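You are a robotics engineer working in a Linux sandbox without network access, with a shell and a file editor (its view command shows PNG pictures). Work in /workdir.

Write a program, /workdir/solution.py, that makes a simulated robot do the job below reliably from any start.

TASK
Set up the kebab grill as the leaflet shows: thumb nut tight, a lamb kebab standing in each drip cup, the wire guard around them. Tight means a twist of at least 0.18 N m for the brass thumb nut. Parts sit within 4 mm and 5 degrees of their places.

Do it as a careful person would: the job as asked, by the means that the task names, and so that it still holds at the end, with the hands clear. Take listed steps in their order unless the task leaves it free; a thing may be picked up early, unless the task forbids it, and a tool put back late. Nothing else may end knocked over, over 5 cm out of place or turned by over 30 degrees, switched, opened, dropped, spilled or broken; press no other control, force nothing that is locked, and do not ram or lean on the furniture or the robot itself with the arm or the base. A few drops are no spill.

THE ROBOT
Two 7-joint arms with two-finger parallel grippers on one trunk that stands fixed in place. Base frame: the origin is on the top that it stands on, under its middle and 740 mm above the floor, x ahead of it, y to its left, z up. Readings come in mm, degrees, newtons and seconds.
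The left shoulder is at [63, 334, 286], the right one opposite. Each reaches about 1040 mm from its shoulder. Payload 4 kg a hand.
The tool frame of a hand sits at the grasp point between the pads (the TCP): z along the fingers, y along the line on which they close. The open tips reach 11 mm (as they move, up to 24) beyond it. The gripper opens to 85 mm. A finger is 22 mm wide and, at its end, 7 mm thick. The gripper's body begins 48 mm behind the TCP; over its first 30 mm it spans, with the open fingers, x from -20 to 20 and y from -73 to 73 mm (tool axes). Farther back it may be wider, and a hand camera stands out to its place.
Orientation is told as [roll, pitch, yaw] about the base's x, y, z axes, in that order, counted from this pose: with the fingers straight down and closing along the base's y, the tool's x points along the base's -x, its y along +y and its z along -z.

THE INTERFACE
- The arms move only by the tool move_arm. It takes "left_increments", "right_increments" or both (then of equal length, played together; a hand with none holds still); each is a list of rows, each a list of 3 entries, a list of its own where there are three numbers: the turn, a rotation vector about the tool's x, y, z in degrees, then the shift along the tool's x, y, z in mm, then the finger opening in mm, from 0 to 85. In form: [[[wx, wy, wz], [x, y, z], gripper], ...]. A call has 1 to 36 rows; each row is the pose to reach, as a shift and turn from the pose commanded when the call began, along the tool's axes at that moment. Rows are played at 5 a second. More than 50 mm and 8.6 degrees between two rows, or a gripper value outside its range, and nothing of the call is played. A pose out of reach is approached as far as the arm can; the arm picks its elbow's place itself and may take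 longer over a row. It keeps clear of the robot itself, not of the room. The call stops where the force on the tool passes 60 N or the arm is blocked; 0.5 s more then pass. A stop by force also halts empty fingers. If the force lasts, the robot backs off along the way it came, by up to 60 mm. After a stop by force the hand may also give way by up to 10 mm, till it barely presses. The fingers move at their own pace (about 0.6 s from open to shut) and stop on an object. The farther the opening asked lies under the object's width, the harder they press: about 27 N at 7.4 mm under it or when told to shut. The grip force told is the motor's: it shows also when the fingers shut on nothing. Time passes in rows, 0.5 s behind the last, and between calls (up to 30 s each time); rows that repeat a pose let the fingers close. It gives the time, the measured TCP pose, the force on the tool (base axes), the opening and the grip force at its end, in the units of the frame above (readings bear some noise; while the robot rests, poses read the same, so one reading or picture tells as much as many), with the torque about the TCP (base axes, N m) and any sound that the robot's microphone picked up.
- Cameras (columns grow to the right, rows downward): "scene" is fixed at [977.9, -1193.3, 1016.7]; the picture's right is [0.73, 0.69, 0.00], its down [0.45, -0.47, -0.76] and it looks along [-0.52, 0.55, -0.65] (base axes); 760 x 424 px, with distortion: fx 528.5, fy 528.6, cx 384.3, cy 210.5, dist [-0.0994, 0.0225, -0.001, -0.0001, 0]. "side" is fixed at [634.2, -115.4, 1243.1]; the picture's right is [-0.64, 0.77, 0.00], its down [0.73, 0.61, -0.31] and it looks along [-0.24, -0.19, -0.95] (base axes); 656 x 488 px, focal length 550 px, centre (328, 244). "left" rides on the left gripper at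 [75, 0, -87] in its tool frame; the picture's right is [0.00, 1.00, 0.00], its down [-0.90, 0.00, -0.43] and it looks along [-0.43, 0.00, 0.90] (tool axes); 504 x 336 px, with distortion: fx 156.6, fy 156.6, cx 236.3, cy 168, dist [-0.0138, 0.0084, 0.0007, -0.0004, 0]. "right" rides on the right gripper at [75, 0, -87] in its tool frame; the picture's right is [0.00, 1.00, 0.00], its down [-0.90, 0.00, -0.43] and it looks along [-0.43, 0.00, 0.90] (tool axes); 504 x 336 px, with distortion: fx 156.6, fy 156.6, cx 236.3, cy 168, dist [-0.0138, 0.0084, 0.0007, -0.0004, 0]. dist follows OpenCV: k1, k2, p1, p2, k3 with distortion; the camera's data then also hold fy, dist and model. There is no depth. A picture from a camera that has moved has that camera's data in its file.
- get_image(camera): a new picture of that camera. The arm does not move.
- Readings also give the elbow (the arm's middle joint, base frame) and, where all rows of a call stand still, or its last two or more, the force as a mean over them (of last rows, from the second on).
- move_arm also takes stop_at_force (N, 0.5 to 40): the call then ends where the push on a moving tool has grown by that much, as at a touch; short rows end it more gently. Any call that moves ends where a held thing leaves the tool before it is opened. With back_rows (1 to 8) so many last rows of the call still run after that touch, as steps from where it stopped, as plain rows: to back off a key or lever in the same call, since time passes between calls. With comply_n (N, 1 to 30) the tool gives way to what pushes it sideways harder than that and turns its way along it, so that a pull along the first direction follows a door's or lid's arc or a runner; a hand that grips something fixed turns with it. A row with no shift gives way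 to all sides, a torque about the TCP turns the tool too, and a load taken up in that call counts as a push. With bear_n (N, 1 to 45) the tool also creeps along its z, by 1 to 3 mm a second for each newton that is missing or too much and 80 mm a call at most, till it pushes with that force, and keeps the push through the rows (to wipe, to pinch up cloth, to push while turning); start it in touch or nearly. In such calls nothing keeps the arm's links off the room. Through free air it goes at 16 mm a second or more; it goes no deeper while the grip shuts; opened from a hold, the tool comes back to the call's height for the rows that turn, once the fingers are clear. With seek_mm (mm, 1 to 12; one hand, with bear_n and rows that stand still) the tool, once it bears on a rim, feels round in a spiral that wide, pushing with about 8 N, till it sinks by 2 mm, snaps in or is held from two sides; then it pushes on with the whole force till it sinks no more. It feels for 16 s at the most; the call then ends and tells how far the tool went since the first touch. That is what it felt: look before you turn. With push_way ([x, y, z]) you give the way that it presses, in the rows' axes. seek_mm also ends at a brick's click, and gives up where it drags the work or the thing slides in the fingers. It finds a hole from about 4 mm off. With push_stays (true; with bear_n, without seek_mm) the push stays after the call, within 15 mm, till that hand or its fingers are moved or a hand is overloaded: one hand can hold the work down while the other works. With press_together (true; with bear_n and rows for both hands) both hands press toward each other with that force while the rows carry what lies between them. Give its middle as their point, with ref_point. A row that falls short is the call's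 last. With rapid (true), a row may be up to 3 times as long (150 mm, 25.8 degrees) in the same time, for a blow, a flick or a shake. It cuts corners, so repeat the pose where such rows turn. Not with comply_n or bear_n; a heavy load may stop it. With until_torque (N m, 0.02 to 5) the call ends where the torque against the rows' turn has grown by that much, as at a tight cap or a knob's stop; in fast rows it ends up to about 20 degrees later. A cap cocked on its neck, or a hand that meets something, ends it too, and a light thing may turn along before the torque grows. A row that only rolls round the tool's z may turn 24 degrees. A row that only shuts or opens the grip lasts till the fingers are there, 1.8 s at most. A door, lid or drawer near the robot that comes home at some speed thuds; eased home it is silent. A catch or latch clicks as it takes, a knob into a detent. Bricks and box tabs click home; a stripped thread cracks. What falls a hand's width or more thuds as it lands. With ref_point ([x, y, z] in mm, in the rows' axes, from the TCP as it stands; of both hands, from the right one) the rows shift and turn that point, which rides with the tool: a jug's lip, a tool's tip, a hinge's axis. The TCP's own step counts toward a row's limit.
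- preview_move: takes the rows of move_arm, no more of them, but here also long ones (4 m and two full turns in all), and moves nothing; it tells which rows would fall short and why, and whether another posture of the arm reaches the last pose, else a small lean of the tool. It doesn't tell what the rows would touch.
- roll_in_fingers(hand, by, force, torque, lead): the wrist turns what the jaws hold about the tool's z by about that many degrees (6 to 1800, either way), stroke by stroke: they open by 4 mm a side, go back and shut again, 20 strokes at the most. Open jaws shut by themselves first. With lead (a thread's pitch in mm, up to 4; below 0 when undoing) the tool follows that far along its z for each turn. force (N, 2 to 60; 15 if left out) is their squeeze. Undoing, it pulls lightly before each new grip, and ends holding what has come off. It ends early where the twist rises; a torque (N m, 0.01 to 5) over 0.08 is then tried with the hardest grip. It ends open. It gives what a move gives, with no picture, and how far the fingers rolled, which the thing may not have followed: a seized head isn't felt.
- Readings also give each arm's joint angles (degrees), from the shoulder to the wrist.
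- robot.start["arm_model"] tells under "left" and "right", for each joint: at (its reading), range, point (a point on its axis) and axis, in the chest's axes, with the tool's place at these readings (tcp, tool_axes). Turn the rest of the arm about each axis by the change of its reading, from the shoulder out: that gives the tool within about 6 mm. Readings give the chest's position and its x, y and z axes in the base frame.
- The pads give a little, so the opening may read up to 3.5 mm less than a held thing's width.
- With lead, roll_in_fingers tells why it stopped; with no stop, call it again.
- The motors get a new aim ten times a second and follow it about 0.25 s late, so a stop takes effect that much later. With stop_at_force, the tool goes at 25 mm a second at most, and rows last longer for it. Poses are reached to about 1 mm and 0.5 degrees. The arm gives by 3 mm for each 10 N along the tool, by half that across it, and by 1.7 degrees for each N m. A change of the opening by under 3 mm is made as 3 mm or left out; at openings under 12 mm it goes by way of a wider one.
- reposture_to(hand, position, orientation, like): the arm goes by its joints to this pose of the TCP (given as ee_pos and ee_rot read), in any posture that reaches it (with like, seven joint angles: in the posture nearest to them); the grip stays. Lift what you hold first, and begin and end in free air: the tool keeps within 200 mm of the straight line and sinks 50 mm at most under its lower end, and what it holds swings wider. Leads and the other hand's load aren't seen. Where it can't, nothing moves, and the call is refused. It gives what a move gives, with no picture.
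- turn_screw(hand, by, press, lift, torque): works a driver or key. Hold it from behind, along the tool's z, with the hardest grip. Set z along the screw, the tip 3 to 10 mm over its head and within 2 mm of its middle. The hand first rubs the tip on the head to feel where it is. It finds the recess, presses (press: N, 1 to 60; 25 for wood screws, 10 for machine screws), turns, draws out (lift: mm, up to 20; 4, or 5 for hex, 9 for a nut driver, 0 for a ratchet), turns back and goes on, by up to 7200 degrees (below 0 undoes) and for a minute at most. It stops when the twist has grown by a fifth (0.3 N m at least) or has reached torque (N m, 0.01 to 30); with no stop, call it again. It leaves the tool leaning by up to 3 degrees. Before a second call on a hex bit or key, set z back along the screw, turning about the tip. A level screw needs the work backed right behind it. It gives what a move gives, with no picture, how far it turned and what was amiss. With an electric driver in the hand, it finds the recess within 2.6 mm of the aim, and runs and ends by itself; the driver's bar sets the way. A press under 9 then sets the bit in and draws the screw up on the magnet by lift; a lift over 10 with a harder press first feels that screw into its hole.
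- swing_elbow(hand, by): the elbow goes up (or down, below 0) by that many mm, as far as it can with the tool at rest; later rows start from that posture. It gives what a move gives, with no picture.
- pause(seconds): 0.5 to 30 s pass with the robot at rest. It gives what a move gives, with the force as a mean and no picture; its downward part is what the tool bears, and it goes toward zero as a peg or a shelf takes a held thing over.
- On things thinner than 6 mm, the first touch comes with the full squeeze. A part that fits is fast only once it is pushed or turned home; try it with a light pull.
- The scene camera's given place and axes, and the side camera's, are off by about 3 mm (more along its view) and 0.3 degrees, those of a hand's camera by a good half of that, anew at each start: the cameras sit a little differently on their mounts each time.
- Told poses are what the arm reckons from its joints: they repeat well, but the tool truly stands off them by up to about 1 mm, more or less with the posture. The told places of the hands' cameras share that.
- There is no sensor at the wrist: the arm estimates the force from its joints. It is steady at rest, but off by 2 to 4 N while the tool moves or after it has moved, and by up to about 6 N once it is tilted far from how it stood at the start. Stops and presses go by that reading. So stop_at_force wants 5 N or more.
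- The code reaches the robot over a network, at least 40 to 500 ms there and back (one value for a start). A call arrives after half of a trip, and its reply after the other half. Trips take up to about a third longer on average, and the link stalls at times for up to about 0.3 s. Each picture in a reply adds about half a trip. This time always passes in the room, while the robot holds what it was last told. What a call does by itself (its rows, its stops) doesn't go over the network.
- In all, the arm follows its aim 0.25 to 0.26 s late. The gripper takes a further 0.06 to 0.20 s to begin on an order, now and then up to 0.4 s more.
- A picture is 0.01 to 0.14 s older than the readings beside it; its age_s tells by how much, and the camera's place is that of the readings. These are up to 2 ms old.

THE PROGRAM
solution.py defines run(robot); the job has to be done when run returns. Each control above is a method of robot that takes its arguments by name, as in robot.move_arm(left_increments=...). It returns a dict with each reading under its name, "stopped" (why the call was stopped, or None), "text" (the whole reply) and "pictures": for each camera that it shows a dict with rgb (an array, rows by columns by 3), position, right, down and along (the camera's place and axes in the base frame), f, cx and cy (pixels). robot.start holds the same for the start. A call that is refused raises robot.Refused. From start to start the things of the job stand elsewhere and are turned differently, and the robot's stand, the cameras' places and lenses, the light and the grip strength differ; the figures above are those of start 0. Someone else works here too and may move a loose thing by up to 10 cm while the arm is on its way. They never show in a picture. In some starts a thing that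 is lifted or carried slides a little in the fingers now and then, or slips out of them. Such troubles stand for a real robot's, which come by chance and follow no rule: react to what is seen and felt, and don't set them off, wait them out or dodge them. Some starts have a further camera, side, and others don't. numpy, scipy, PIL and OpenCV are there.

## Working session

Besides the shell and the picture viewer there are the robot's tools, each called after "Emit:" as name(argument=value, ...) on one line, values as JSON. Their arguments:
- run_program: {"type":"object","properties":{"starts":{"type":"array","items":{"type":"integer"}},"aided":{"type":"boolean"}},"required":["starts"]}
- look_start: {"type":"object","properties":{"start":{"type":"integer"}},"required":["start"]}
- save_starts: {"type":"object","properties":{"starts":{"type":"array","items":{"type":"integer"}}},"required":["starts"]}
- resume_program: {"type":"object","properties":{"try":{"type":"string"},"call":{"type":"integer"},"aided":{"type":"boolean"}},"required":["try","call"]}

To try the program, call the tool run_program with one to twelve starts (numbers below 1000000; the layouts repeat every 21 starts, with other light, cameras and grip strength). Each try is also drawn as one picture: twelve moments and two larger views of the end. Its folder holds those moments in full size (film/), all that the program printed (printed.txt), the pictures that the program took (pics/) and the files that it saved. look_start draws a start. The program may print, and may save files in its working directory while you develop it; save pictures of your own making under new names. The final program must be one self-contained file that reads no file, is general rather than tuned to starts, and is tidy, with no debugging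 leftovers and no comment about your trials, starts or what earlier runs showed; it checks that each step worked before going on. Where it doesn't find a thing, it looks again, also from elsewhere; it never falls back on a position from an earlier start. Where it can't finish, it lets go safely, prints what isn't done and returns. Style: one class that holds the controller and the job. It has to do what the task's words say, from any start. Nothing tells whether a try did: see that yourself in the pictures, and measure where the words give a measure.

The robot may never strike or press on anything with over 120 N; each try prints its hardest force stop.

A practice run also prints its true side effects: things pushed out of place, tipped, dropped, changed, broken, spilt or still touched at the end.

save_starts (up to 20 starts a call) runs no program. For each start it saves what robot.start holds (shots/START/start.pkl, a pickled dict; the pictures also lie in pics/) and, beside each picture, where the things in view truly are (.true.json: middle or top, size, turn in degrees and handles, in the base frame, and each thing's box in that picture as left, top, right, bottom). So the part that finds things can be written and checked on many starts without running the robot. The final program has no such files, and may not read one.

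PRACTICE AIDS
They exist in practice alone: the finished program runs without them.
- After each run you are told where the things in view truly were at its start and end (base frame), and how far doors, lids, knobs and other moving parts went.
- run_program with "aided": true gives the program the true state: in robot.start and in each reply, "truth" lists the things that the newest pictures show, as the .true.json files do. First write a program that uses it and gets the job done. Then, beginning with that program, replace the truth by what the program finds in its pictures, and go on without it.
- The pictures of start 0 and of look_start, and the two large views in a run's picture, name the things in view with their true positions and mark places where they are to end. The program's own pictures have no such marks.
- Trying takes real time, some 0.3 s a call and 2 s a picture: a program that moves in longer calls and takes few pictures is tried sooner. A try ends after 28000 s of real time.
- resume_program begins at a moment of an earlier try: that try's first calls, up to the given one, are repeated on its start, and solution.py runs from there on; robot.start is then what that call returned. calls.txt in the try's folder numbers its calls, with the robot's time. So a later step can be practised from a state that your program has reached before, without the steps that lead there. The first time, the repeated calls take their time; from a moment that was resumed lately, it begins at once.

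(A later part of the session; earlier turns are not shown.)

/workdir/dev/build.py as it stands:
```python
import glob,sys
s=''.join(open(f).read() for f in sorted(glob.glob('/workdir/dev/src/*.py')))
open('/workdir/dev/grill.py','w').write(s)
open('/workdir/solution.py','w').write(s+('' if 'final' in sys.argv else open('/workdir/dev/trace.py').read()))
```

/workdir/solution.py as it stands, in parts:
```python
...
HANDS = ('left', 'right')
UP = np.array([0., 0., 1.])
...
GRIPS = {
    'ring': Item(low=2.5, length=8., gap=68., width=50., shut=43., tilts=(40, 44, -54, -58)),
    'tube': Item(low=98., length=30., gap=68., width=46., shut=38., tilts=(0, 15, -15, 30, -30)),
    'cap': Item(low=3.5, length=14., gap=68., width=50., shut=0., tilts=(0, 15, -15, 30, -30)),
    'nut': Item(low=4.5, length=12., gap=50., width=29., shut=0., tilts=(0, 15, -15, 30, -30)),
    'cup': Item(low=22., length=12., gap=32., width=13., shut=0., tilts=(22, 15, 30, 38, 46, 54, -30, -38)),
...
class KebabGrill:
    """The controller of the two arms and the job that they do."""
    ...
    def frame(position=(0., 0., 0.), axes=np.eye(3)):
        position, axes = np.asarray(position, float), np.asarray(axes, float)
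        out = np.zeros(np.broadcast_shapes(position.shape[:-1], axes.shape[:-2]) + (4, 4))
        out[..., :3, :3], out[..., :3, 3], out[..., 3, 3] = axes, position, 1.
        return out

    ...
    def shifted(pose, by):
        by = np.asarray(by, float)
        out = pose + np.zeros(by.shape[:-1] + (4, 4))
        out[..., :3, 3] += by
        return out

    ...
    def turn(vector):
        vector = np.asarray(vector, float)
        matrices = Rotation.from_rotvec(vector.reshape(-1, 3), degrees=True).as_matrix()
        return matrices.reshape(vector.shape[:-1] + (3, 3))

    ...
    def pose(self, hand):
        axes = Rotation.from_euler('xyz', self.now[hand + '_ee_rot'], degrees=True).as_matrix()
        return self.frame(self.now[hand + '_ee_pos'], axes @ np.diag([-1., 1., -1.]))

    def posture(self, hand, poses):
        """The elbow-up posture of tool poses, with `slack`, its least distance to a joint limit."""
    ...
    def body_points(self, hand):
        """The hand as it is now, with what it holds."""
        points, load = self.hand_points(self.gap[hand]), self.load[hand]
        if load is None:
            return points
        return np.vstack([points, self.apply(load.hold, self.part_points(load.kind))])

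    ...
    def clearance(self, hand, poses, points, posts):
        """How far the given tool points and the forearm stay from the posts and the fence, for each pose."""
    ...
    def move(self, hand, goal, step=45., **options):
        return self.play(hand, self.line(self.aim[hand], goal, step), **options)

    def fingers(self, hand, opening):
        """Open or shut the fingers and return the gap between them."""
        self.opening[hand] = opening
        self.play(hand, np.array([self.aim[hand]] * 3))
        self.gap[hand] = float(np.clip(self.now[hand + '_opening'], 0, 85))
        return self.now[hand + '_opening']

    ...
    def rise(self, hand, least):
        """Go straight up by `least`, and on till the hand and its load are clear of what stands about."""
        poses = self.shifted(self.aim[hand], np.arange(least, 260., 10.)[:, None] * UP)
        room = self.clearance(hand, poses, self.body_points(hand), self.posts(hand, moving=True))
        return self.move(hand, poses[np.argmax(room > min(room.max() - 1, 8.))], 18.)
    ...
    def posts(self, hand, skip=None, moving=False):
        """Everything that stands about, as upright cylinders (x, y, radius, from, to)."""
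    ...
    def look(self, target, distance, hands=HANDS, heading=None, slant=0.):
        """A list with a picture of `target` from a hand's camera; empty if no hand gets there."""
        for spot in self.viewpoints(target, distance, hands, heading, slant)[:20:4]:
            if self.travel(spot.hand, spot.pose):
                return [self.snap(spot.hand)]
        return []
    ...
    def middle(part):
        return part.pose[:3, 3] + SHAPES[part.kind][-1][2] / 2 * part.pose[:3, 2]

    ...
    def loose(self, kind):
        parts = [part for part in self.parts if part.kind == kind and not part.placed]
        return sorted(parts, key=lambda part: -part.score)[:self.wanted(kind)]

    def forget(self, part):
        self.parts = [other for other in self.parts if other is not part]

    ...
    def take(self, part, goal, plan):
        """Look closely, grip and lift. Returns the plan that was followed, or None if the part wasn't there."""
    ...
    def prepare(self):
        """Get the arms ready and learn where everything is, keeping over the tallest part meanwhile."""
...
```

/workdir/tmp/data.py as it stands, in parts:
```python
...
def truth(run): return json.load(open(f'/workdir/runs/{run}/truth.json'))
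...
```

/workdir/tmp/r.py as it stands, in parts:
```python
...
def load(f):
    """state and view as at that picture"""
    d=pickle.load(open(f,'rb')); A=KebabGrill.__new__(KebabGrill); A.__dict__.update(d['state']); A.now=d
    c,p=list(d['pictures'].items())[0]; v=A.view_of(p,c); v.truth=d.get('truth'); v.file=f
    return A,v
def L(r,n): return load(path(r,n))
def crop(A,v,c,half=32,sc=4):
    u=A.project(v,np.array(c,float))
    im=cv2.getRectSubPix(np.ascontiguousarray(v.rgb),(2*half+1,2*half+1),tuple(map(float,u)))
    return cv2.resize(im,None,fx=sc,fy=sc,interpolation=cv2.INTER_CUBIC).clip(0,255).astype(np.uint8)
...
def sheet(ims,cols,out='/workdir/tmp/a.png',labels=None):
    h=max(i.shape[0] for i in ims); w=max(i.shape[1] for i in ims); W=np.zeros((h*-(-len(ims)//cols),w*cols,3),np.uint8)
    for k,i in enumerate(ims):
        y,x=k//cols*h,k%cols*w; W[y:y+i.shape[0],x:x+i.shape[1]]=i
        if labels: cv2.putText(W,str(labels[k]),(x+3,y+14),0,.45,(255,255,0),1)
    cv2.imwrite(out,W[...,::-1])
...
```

View /workdir/tmp/a.png

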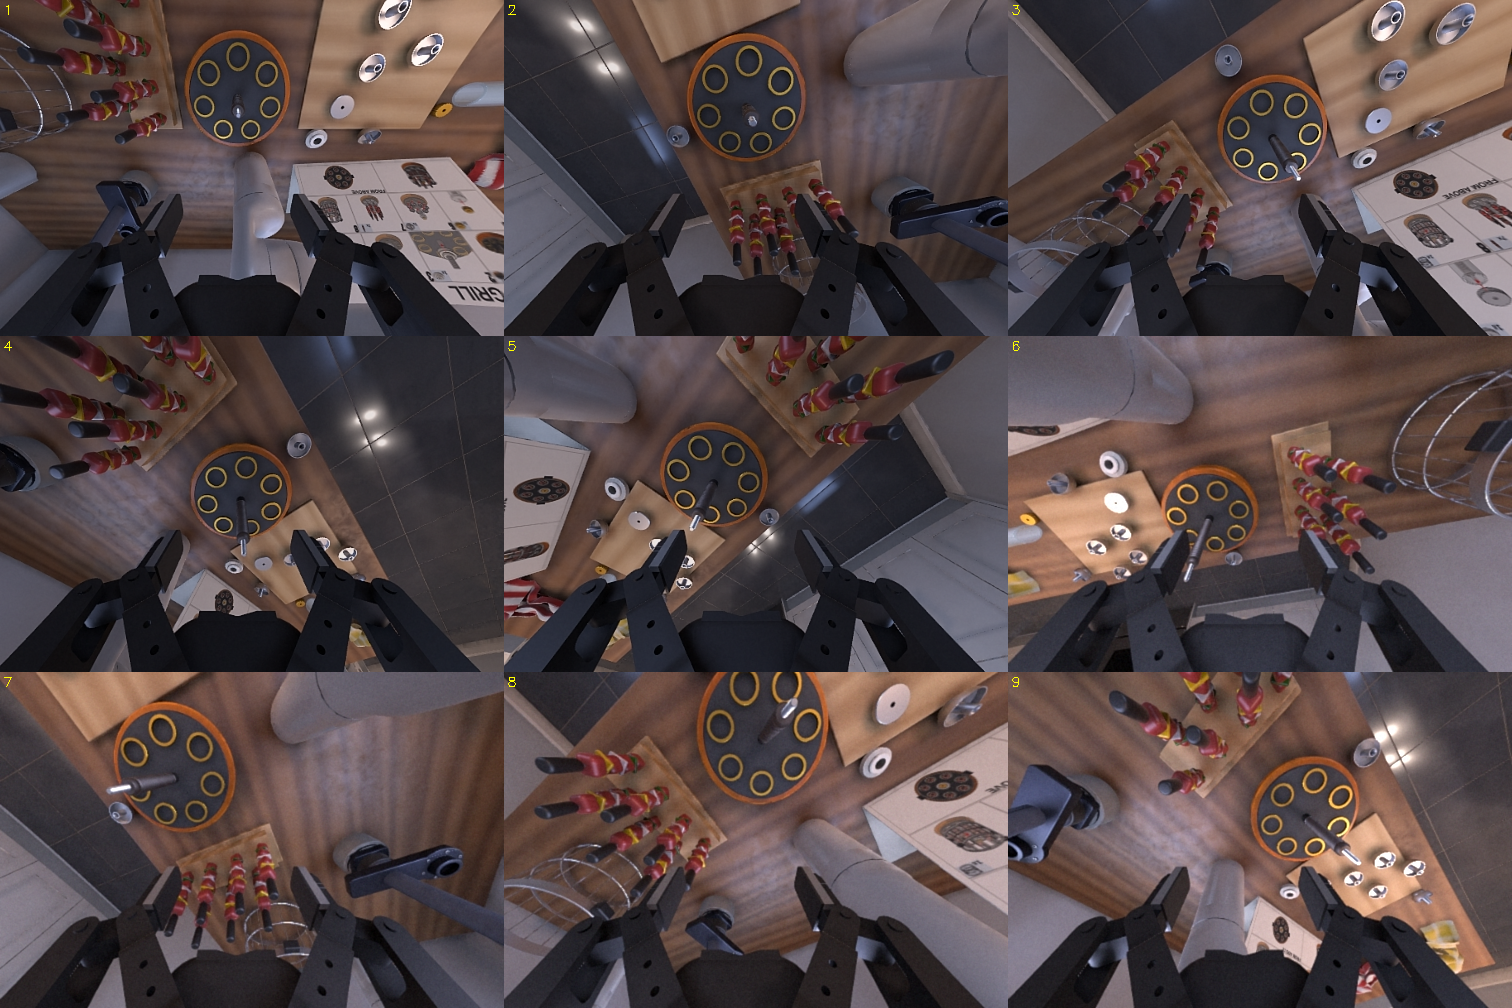

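```bash
cd /workdir/runs && for s in 3 8 11; do echo "== $s"; grep -n -E '!!|-- |choose|tight|seek' 032_start$s/log.txt | cut -c1-200; done | awk 'length>0' | head -130
```

```text
== 3
5:[160|14] -- survey 25
6:[160|14] == choose ring[165.3 -29.1  10.7]/1 seat None final left score 9.1 lean 40
16:[219|15] == choose tube[ 205.5 -246.2   10.3]/0 seat None final right score 14.3 lean 15
26:[266|16] == choose cap[ 165.4 -103.1   11. ]/1 seat None final left score 15.4 lean 0
29:[291|16] !! lift raised RuntimeError('the cap slipped out')
30:[291|16] !! take raised RuntimeError('the cap slipped out')
32:[299|18] -- search 37
33:[299|18] -- recover 37
34:[299|18] == choose cap[ 163.9 -106.2    9.5]/4 seat None final left score 15.4 lean 0
44:[342|18] == choose nut[ 388.8 -160.2   -0.6]/2 seat None final left score 13.0 lean 0
53:[394|19] seek ['the left tool went since the first touch: [-0.1, 0.0, -0.6]'] op 27.8 F [-0.2, 1.9, 8.8] stop 
55:[618|19] tight [194.8, 150.4, 249.1] [72.0, -8.1, 16.7, 125.1, 2.6, 62.9, -77.2]
58:[621|27] == choose cup[403.5 -72.3  -0.3]/0 seat 2 final left score 4.7 lean 54
68:[665|27] == choose cup[ 222.1 -350.2    1.1]/2 seat 3 final right score 15.2 lean 22
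78:[710|29] == choose cup[ 245.8 -103.1    9.2]/0 seat 1 final right score 15.8 lean 22
81:[724|29] !! lift raised RuntimeError('the cup slipped out')
82:[724|29] !! take raised RuntimeError('the cup slipped out')
84:[734|30] -- search 57
85:[734|30] -- recover 57
86:[734|30] == choose cup[ 239.6 -107.1    8.8]/1 seat 1 final right score 15.8 lean 22
96:[769|31] == choose cup[ 246.7 -177.4    9.2]/2 seat 4 final left score 15.6 lean 22
106:[818|32] == choose cup[ 272.6 -268.4   10.1]/2 seat 0 final left score 15.8 lean 22
116:[864|33] == choose cup[  84.3 -162.5    1.4]/3 seat 5 final left score 15.8 lean 22
126:[906|35] == choose cup[ 325.2 -102.9    9.4]/0 seat 6 final right score 14.3 lean 30
136:[951|36] == choose kebab[158.9 314.8  10. ]/0 seat 2 final left score 13.5 lean 25
147:[993|37] == choose kebab[186.5 374.5  10. ]/0 seat 3 final left score 15.0 lean 15
158:[1034|39] == choose kebab[309.2 367.5  10. ]/0 seat 1 final left score 15.8 lean 15
169:[1066|40] == choose kebab[211.  321.8  10. ]/0 seat 4 final left score 15.5 lean 15
180:[1106|41] == choose kebab[248.7 373.6  10. ]/0 seat 0 final left score 15.9 lean 15
191:[1142|43] == choose kebab[331.6 322.7  10. ]/0 seat 5 final left score 16.1 lean 15
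202:[1179|44] == choose kebab[271.9 317.3  10. ]/0 seat 6 final left score 16.0 lean 15
213:[1216|45] == choose guard[178.4 593.9   0.1]/1 seat None final left score 7.2 lean 0
217:[1243|45] !! follow raised RuntimeError('the left hand was stopped on its way (stopped in row 6 (left hand): the held thing left the tool; the commanded pose is now the measured one)')
218:[1243|45] !! put raised RuntimeError('the left hand was stopped on its way (stopped in row 6 (left hand): the held thing left the tool; the commanded pose is now the measured one)')
220:[1253|46] -- search 116
221:[1253|46] -- recover 116
223:[1303|55] -- survey 128
225:[1397|61] -- survey 144
227:[1454|65] -- survey 156
229:[1506|72] -- survey 168
231:[1589|78] -- survey 184
233:[1646|83] -- survey 196
235:[1698|90] -- survey 208
236:[1698|90] !! install raised RuntimeError('the guard is not in its place: the left hand was stopped on its way (stopped in row 6 (left hand): the held thing left the tool; the commanded pose is now
== 8
5:[121|14] -- survey 25
6:[121|14] == choose ring[ 141.1 -583.1    1.2]/2 seat None final right score 9.5 lean 44
9:[153|15] !! lift raised RuntimeError('the ring slipped out')
10:[153|15] !! take raised RuntimeError('the ring slipped out')
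12:[162|16] -- search 29
13:[162|16] -- recover 29
14:[162|16] == choose ring[ 141.4 -582.7    0.7]/2 seat None final right score 9.6 lean 44
24:[214|17] == choose tube[ 231.6 -697.5   10.2]/0 seat None final right score 14.1 lean 15
34:[252|18] == choose cap[ 151.1 -488.9    2.4]/6 seat None final right score 13.0 lean 30
41:[280|19] lower height 21.1 op 48.8 F [-1.1, 1.0, 0.8] stop stopped in row 8 (right hand !! HIGH
42:[286|19] seek ['the right tool went since the first touch: [-2.5, 1.5, -22.7]'] op 48.4 F [-3.3, -0.2, 0.9] stop stopped in row 3 (right hand): it sank and bears again, or is held from two sides; t
46:[292|19] == choose nut[ 424.5 -652.3    5.5]/39 seat None final right score 11.5 lean 0
55:[535|20] tight [245.0, -299.6, 249.9] [-68.1, -27.1, -48.5, 127.8, -20.2, 71.1, -92.5]
58:[541|21] == choose cup[ 407.2 -756.     1.7]/4 seat 4 final right score 12.7 lean 54
65:[582|22] lower height 4.1 op 12.4 F [-2.4, -0.3, -2.3] stop stopped in row 8 (right ha !! HIGH
66:[600|22] seek ['the right tool went since the first touch: [1.8, -1.3, -1.3]'] op 12.0 F [-2.4, 1.0, 8.1] stop 
70:[614|22] == choose cup[ 310.2 -718.     9.8]/2 seat 3 final right score 12.6 lean 54
80:[673|24] == choose cup[ 152.  -666.8    1. ]/3 seat 5 final right score 15.0 lean 22
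87:[702|24] lower height 5.4 op 12.4 F [-1.3, -0.6, 0.4] stop stopped in row 8 (right han !! HIGH
88:[714|24] seek ['the right tool went since the first touch: [0.1, 2.3, -5.1]'] op 12.0 F [-1.5, -0.1, 0.7] stop stopped in row 3 (right hand): it sank and bears again, or is held from two sides; the
92:[724|26] == choose cup[ 442.  -359.8   -0.6]/1 seat 2 final left score 10.9 lean 30
102:[766|27] == choose cup[ 226.9 -789.     0.6]/1 seat 6 final right score 15.7 lean 22
112:[805|28] == choose cup[ 296.9 -594.9    8.3]/3 seat 1 final right score 15.8 lean 22
122:[837|29] == choose cup[ 426.  -547.8    7. ]/27 seat 0 final right score 13.9 lean 22
132:[879|31] == choose kebab[ 210.1 -129.7   10. ]/0 seat 4 final right score 15.9 lean 15
143:[924|32] == choose kebab[362.4 -86.7  10. ]/0 seat 3 final right score 15.7 lean 15
154:[961|33] == choose kebab[303.6 -75.6  10. ]/0 seat 5 final right score 15.9 lean 15
157:[972|33] !! lift raised RuntimeError('the kebab slipped out')
158:[972|33] !! take raised RuntimeError('the kebab slipped out')
160:[983|34] -- search 87
161:[983|34] -- recover 87
162:[983|34] == choose kebab[ 381.8 -132.3   10. ]/0 seat 5 final right score 16.0 lean 15
173:[1014|35] == choose kebab[ 322.5 -133.4   10. ]/0 seat 2 final right score 16.3 lean 15
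184:[1049|36] == choose kebab[241.  -71.7  10. ]/0 seat 6 final right score 16.1 lean 15
195:[1086|37] == choose kebab[ 262.4 -125.6   10. ]/0 seat 1 final right score 16.0 lean 15
207:[1163|47] -- survey 119
209:[1212|55] -- survey 131
211:[1303|64] -- survey 147
212:[1303|64] == choose kebab[ 261.9 -412.    10. ]/0 seat 0 final right score 15.9 lean 15
213:[1317|64] examine [148] kebab[ 256.6 -407.1   10. ]/0 moved [-5.3  4.9  0. ] [29.] !! MISSING
214:[1317|64] take !! FAILED op 24.4 F [-1.0, 1.1, -0.9] stop 
216:[1327|64] -- search 150
218:[1365|70] -- survey 162
220:[1456|76] -- survey 178
221:[1456|76] == choose kebab[ 263.1 -411.9   10. ]/0 seat 0 final right score 15.9 lean 15
222:[1468|76] examine [179] kebab[ 257.  -405.9   10. ]/0 moved [-6.2  6.   0. ] [29.] !! MISSING
223:[1468|76] take !! FAILED op 24.4 F [-2.5, 0.3, -1.2] stop 
225:[1478|77] -- search 181
227:[1515|83] -- survey 193
228:[1515|83] !! install raised RuntimeError('the kebab is not in its place: it was not found')
== 11
5:[126|14] -- survey 25
6:[126|14] == choose ring[142.8   6.8   0.8]/2 seat None final right score 9.8 lean 40
16:[194|15] == choose tube[ 282.7 -202.3    9.9]/0 seat None final left score 15.1 lean 0
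26:[245|16] == choose cap[218.6 -72.   10.3]/1 seat None final left score 15.4 lean 0
36:[284|17] == choose nut[ 173.3 -165.2    9.4]/6 seat None final left score 13.0 lean 0
43:[314|18] lower height 3.4 op 27.6 F [-0.8, 1.2, -0.9] stop stopped in row 9 (left hand !! HIGH
45:[533|18] tight [245.1, 200.0, 249.4] [64.2, -9.1, 24.2, 125.5, 5.3, 62.6, -65.8]
48:[536|18] == choose cup[ 224.8 -274.7   -0.4]/1 seat 3 final right score 13.7 lean 38
58:[590|24] == choose cup[293.7 -52.3   8.6]/2 seat 2 final left score 3.3 lean 30
65:[639|25] lower height 3.1 op 12.0 F [0.3, 0.5, 0.6] stop stopped in row 10 (left hand) !! HIGH
66:[656|26] seek ['the left tool went since the first touch: [0.4, -0.7, -1.2]'] op 12.0 F [-2.1, 3.9, 11.1] stop 
70:[668|26] == choose cup[ 395.  -297.5    0.1]/2 seat 4 final left score 15.3 lean 22
80:[718|27] == choose cup[ 142.7 -259.1   -0. ]/3 seat 1 final left score 15.8 lean 22
90:[766|28] == choose cup[ 434.5 -199.7    1.5]/5 seat 5 final left score 15.8 lean 22
100:[811|29] == choose cup[424.7 -92.2   6.3]/29 seat 0 final left score 14.4 lean 30
110:[856|30] == choose cup[424.9  10.4   7.7]/25 seat 6 final left score 14.2 lean 30
120:[902|31] == choose kebab[208.5 364.5  10. ]/0 seat 3 final left score 15.4 lean 15
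131:[939|32] == choose kebab[236.4 424.1  10. ]/0 seat 2 final left score 15.8 lean 15
142:[977|33] == choose kebab[298.9 423.4  10. ]/0 seat 4 final left score 15.9 lean 15
153:[1024|35] == choose kebab[320.4 367.1  10. ]/0 seat 1 final left score 16.1 lean 15
164:[1056|36] == choose kebab[358.3 415.2  10. ]/0 seat 5 final left score 16.0 lean 15
175:[1101|37] == choose kebab[261.1 371.1  10. ]/0 seat 0 final left score 16.2 lean 15
186:[1133|39] == choose kebab[380.1 371.2  10. ]/0 seat 6 final left score 16.0 lean 15
197:[1170|40] == choose guard[228.8 703.5   0.6]/1 seat None final left score 8.6 lean 0
204:[1211|42] lower height 3.7 op 3.6 F [1.6, -1.1, -1.0] stop stopped in row 11 (left hand !! HIGH
```

View /workdir/runs/032_start3/film.png

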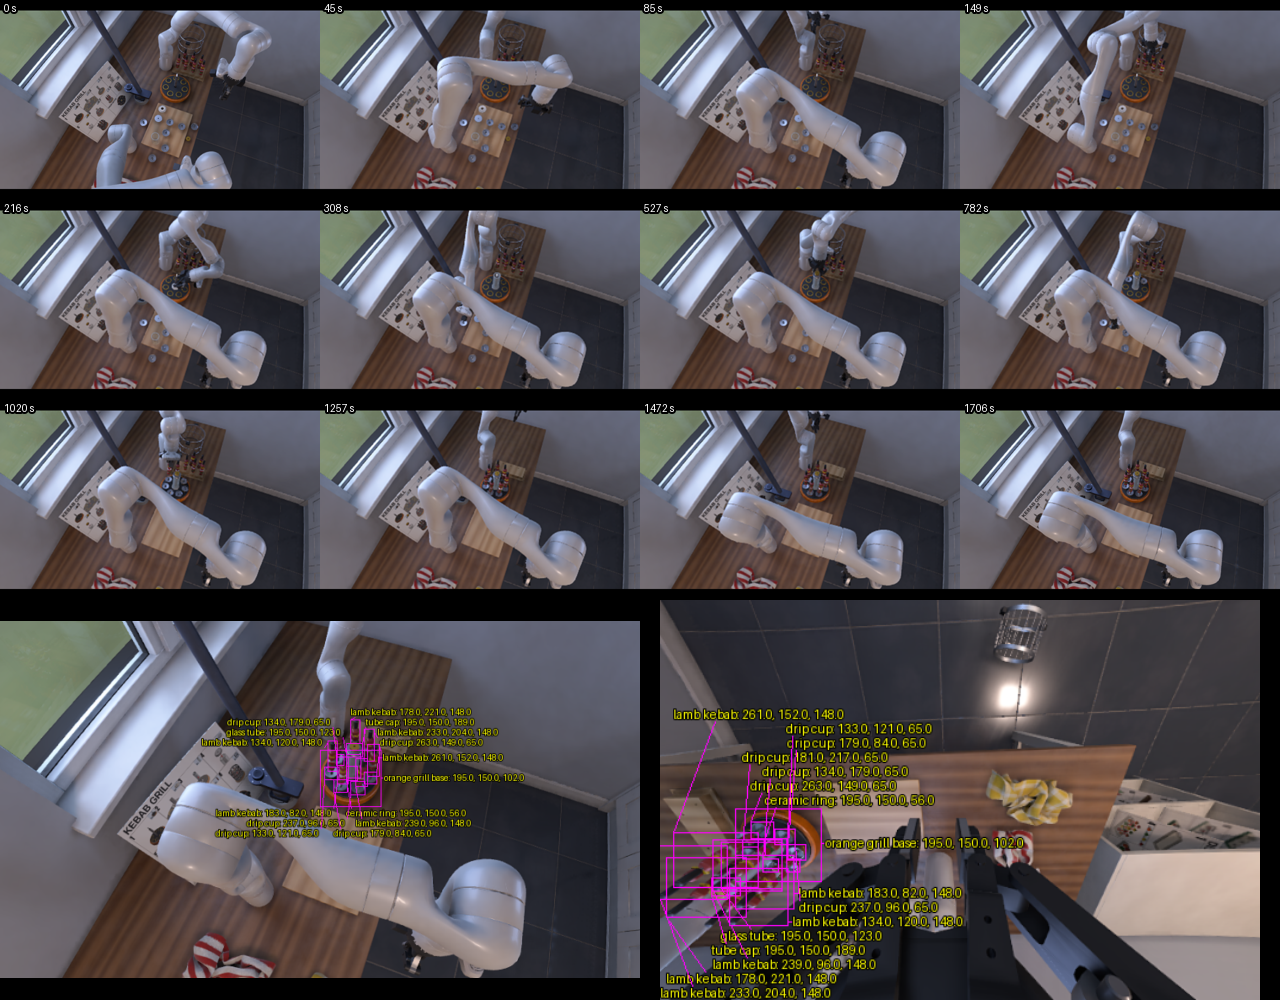

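```bash
cd /workdir/tmp && python - <<'E'
from r import *
for run,ns in (('032_start0',(48,49,64,70)),('032_start8',(86,))):
  for n in ns:
    A,v=L(run,n)
    print(run,n,[(t['name'][:5],t['centre'],t['yaw'],t['tilt'],t['foot_top_z']) for t in v.truth or [] if t['tilt']>3 or (run=='032_start0' and n==70 and 'cup' in t['name'])])
ims=[cv2.resize(L(r,n)[1].rgb.astype(np.uint8),None,fx=1.3,fy=1.3,interpolation=cv2.INTER_CUBIC) for r,n in (('032_start0',48),('032_start0',49),('032_start0',70),('032_start0',71),('032_start8',86),('032_start8',87))]
sheet(ims,2,labels=[48,49,70,71,86,87])
E
sed -n 58,62p ../runs/032_start0/log.txt | cut -c1-200;  sed -n 64p ../runs/032_start0/log.txt | cut -c380-900
```

```text
032_start0 48 [('drip ', [381.0, -707.0, 18.0], 43.0, 6, [-2.0, 39.0])]
032_start0 49 [('drip ', [381.0, -707.0, 18.0], 43.0, 6, [-2.0, 39.0])]
032_start0 64 [('drip ', [145.0, -593.0, 17.0], 103.0, 138, [-15.0, 49.0])]
032_start0 70 [('drip ', [230.0, -317.0, 65.0], 140.0, 0, [48.0, 82.0]), ('drip ', [184.0, -220.0, 65.0], -41.0, 0, [48.0, 82.0]), ('drip ', [229.0, -184.0, 65.0], -179.0, 0, [48.0, 82.0]), ('drip ', [288.0, -303.0, 65.0], -39.0, 0, [48.0, 82.0]), ('drip ', [183.0, -280.0, 65.0], -68.0, 0, [48.0, 82.0]), ('drip ', [145.0, -593.0, 17.0], 103.0, 138, [-15.0, 49.0])]
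032_start8 86 [('lamb ', [271.0, 12.0, 13.0], -106.0, 90, [-5.0, 30.0])]
[513|20] == choose cup[ 295.1 -502.3    9. ]/2 seat 3 final right score 14.0 lean 38
[523|20] examine [46] cup[ 294.4 -504.2   10. ]/0 moved [-0.6 -2.   1. ] [91.] 
[525|20] examine [46, 47] cup[ 293.8 -504.3   10. ]/0 moved [-0.6 -0.1  0. ] [88. 82.] 
[535|20] take ok op 11.9 F [-1.7, -0.6, -1.4] stop 
[536|20] !! follow raised RuntimeError('the right hand was stopped on its way (stopped in row 4 (right hand): the held thing left the tool; the commanded pose is now the measured one)')
666.1    0.3]/3:0.67 cup[ 454.6 -317.9   -0.2]/1:0.66 guard[278.3 191.   -0.7]/1:0.53 cup[ 279.6 -373.7   -3.7]/22:0.41
```

View /workdir/tmp/a.png

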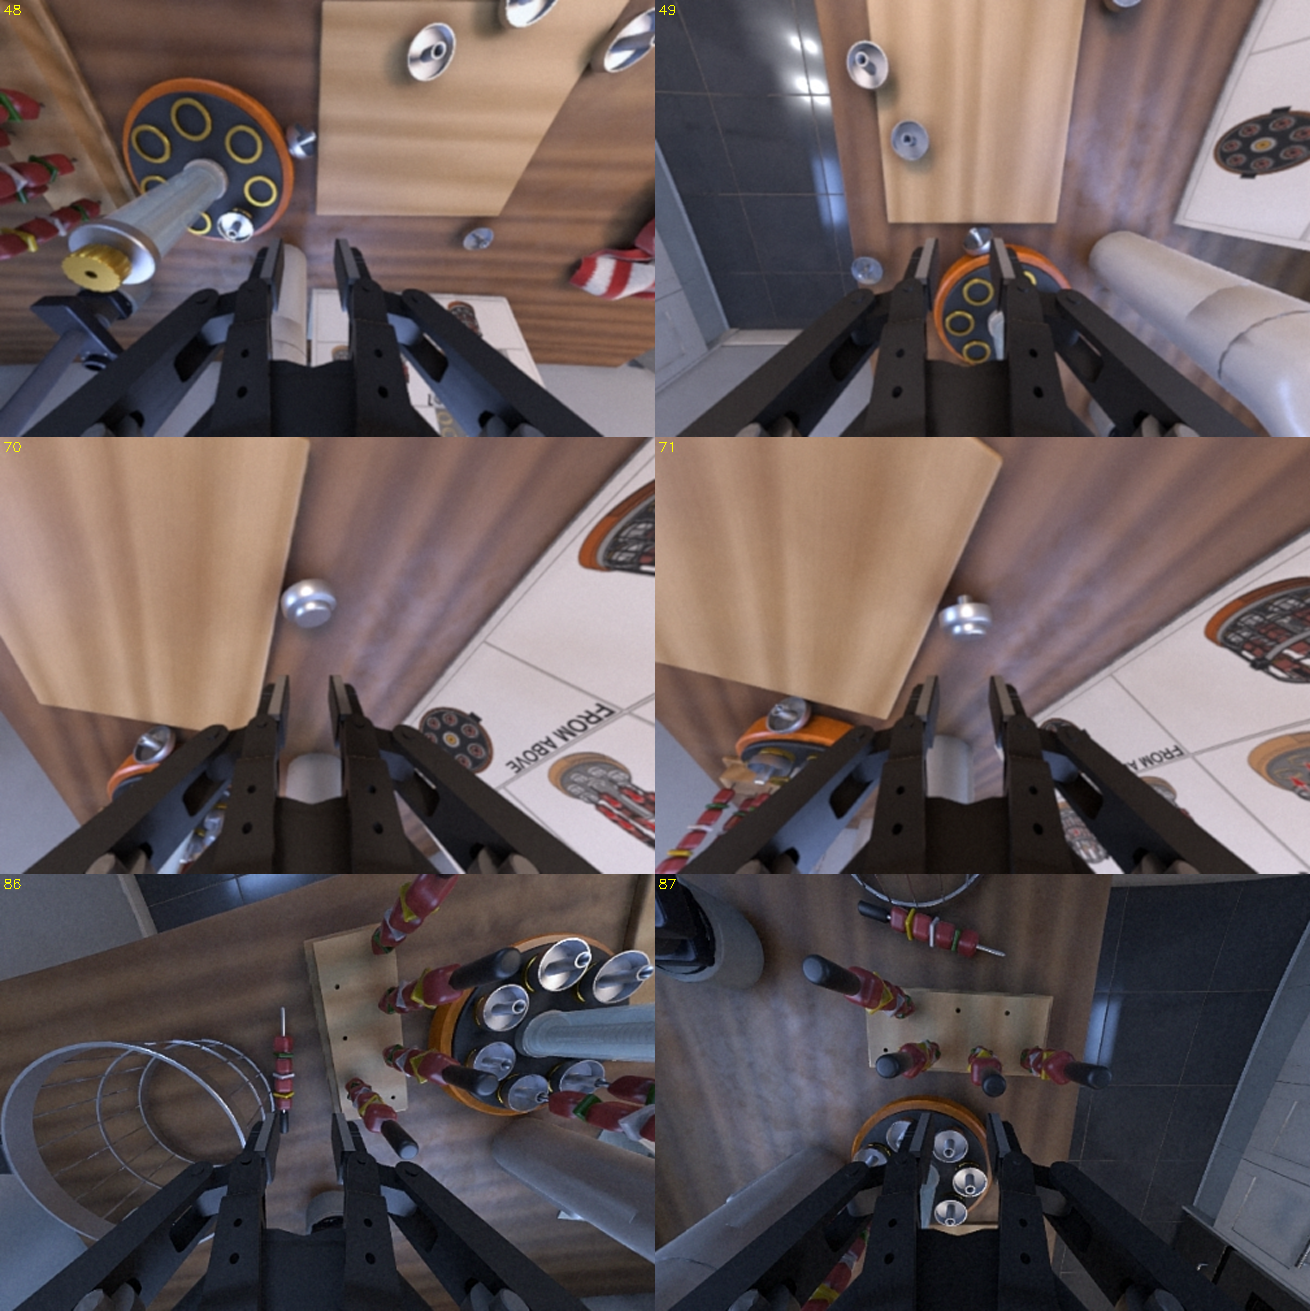

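```bash
cd /workdir/tmp && cat mk.py && python - <<'E'
from r import *
A,v=L('032_start0',71); a=crop(A,v,[145,-593,17],30,8)
A,v=L('032_start0',70); b=crop(A,v,[145,-593,17],30,8)
A,v=L('032_start0',48); c=crop(A,v,[280,-378,20],30,8)
A,v=L('032_start8',86); d=crop(A,v,[271,12,13],60,4)
A,v=L('032_start8',87); e=crop(A,v,[271,12,13],60,4); f=crop(A,v,[291,-100,35],80,3)
sheet([a,b,c,d,e,f],3)
print(v.truth[0]); print([t for t in v.truth if t['tilt']>50])
E
```

```text
"""python tmp/mk.py RUN PICTURE body.py : a solution.py that restores the state of that picture and runs body(A)"""
import sys,glob,pickle,base64,subprocess
sys.path.insert(0,'/workdir/tmp')
subprocess.run(['python','/workdir/dev/build.py'])
f=glob.glob(f'/workdir/runs/{sys.argv[1]}/{int(sys.argv[2]):03d}_*.pkl')[0]
st=pickle.load(open(f,'rb'))['state']
s=open('/workdir/solution.py').read()+'\n'+open(sys.argv[3]).read()+f'''
def run(robot):
    import pickle,base64
    A=KebabGrill(robot); aim=A.aim
    A.__dict__.update(pickle.loads(base64.b64decode({base64.b64encode(pickle.dumps(st))!r})))
    A.aim=aim
    body(A)
'''
open('/workdir/solution.py','w').write(s)
{'name': 'orange grill base', 'centre': [245.0, -300.0, 102.0], 'size': [214.0, 214.0, 204.0], 'yaw': 90.0, 'tilt': 0, 'foot_top_z': [0.0, 204.0]}
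[{'name': 'lamb kebab', 'centre': [271.0, 12.0, 13.0], 'size': [27.0, 27.0, 180.0], 'yaw': -106.0, 'tilt': 90, 'foot_top_z': [-5.0, 30.0]}]
```

View /workdir/tmp/a.png

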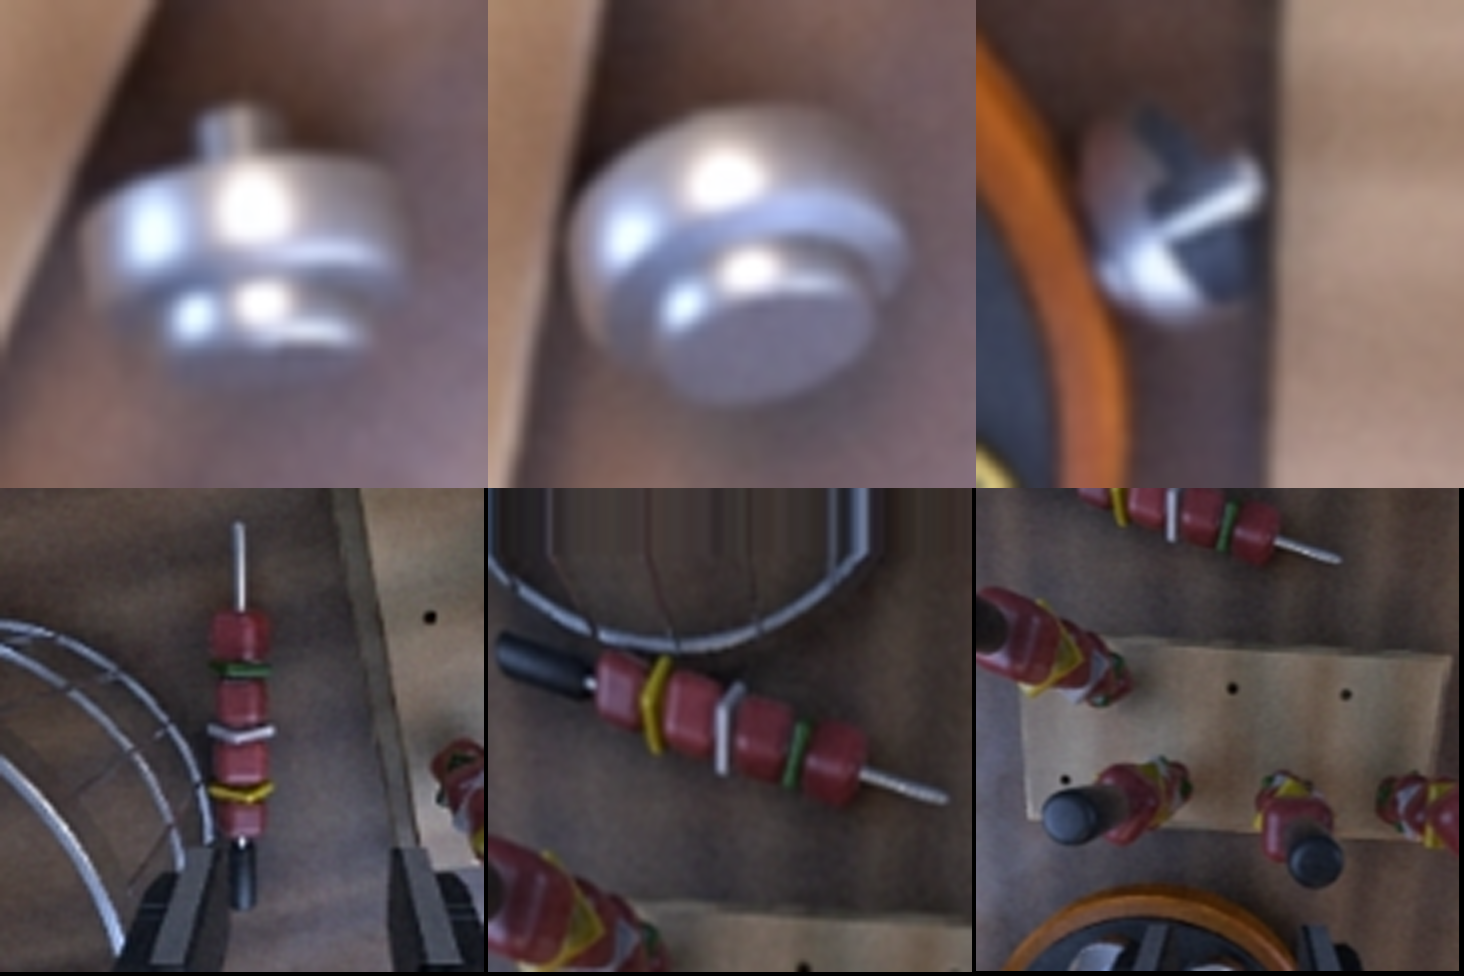

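```bash
cd /workdir && cat > tmp/exp.py <<'E'
"""python tmp/exp.py body.py : a solution.py that runs body(A) from the start"""
import sys,subprocess
subprocess.run(['python','/workdir/dev/build.py'])
s=open('/workdir/solution.py').read()+'\n'+open(sys.argv[1]).read()+'''
def run(robot):
    body(KebabGrill(robot))
'''
open('/workdir/solution.py','w').write(s)
E
cat > tmp/b1.py <<'E'
def body(A):
    rng=np.random.default_rng(int(A.now['left_ee_pos'][0]*10)%1000)
    A.prepare()
    def shots(point,far,near,hand):
        views=[v for h,s in ((0.,45.),(90.,-45.)) for v in A.look(point+[0,s,0],far,heading=h)]
        return views
    def truth(name):
        return [t for t in A.robot.get_image(camera=A.busy).get('truth') or [] if name in t['name']]
    A.fixtures=A.fixtures+[(0.,0.,3000.,-1.,0.)]
    for kind in ['kebab']*7+['cup']*7+['cap','ring','nut']:
        try:
            if not A.loose(kind): continue
            part=A.loose(kind)[0]
            spot=Item(pose=A.frame(part.pose[:3,3]*[1,1,0]+[0,0,250 if kind=='kebab' else 100]),drop=10.,entry=2.,seat=None,final=False)
            plan=A.plan(part,spot)
            if not plan: A.forget(part); continue
            start=part.pose[:3,3].copy()
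            plan=A.take(part,spot,plan)
            if not plan: A.forget(part); continue
            hand=plan.hand
            to=(A.grill-start)*[1,1,0]; to/=np.linalg.norm(to)
            if kind=='kebab':
                by=rng.uniform(-35,10)*UP if rng.random()<.6 else rng.uniform(10,60)*UP+rng.uniform(0,20)*to
                A.move(hand,A.shifted(A.aim[hand],by))
            else:
                g=A.shifted(A.aim[hand],rng.uniform(0,60)*UP+rng.uniform(0,40)*to+[-15,0,0])
                g[:3,:3]=g[:3,:3]@A.turn([0,rng.choice([-1,1])*(30 if kind=='cup' else 45),0])
                if A.posture(hand,g).slack>0 and A.clearance(hand,g[None],A.body_points(hand),A.posts(hand))[0]>15: A.move(hand,g)
            point=(A.pose(hand)@part.hold)[:3,3]
            A.fingers(hand,GRIPS[kind].width+5); A.load[hand]=None; A.forget(part)
            A.rise(hand,60.)
            keep=A.fixtures; A.fixtures=keep+[(0.,0.,3000.,-1.,70.)]
            views=shots(point*[1,1,0],330.,0,hand)
            known=getattr(A,'known',[])
            name={'kebab':'kebab','cup':'cup','cap':'cap','ring':'ring','nut':'xx'}[kind]
            ts=[t for t in truth(name) if all(np.linalg.norm(np.subtract(t['centre'],A.middle(p)))>14 for p in A.parts) and all(np.linalg.norm(np.subtract(t['centre'],k))>5 for k in known)]
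            ts.sort(key=lambda t:np.linalg.norm(t['centre']-point))
            c=np.array(ts[0]['centre']) if ts else point*[1,1,0]
            A.known=known+[c]
            print(kind,'from',start.round(),'h',round(point[2]-start[2]),'->',ts and (ts[0]['centre'],ts[0]['tilt'],ts[0]['yaw']),'pic',views and views[0].n)
            if ts or kind=='nut':
                for h in (0.,60.,120.): A.look(c,260. if kind=='kebab' else 190.,heading=h,slant=25.)
            A.fixtures=keep+[(c[0],c[1],30.,-1.,45.)]
        except (RuntimeError,A.robot.Refused) as e:
            print(kind,'error',str(e)[:80])
            for h in HANDS:
                if A.load[h]: A.forget(A.load[h]); A.load[h]=None; A.fingers(h,60.); A.rise(h,50.)
E
python tmp/exp.py tmp/b1.py
```

```text
(no output)
```

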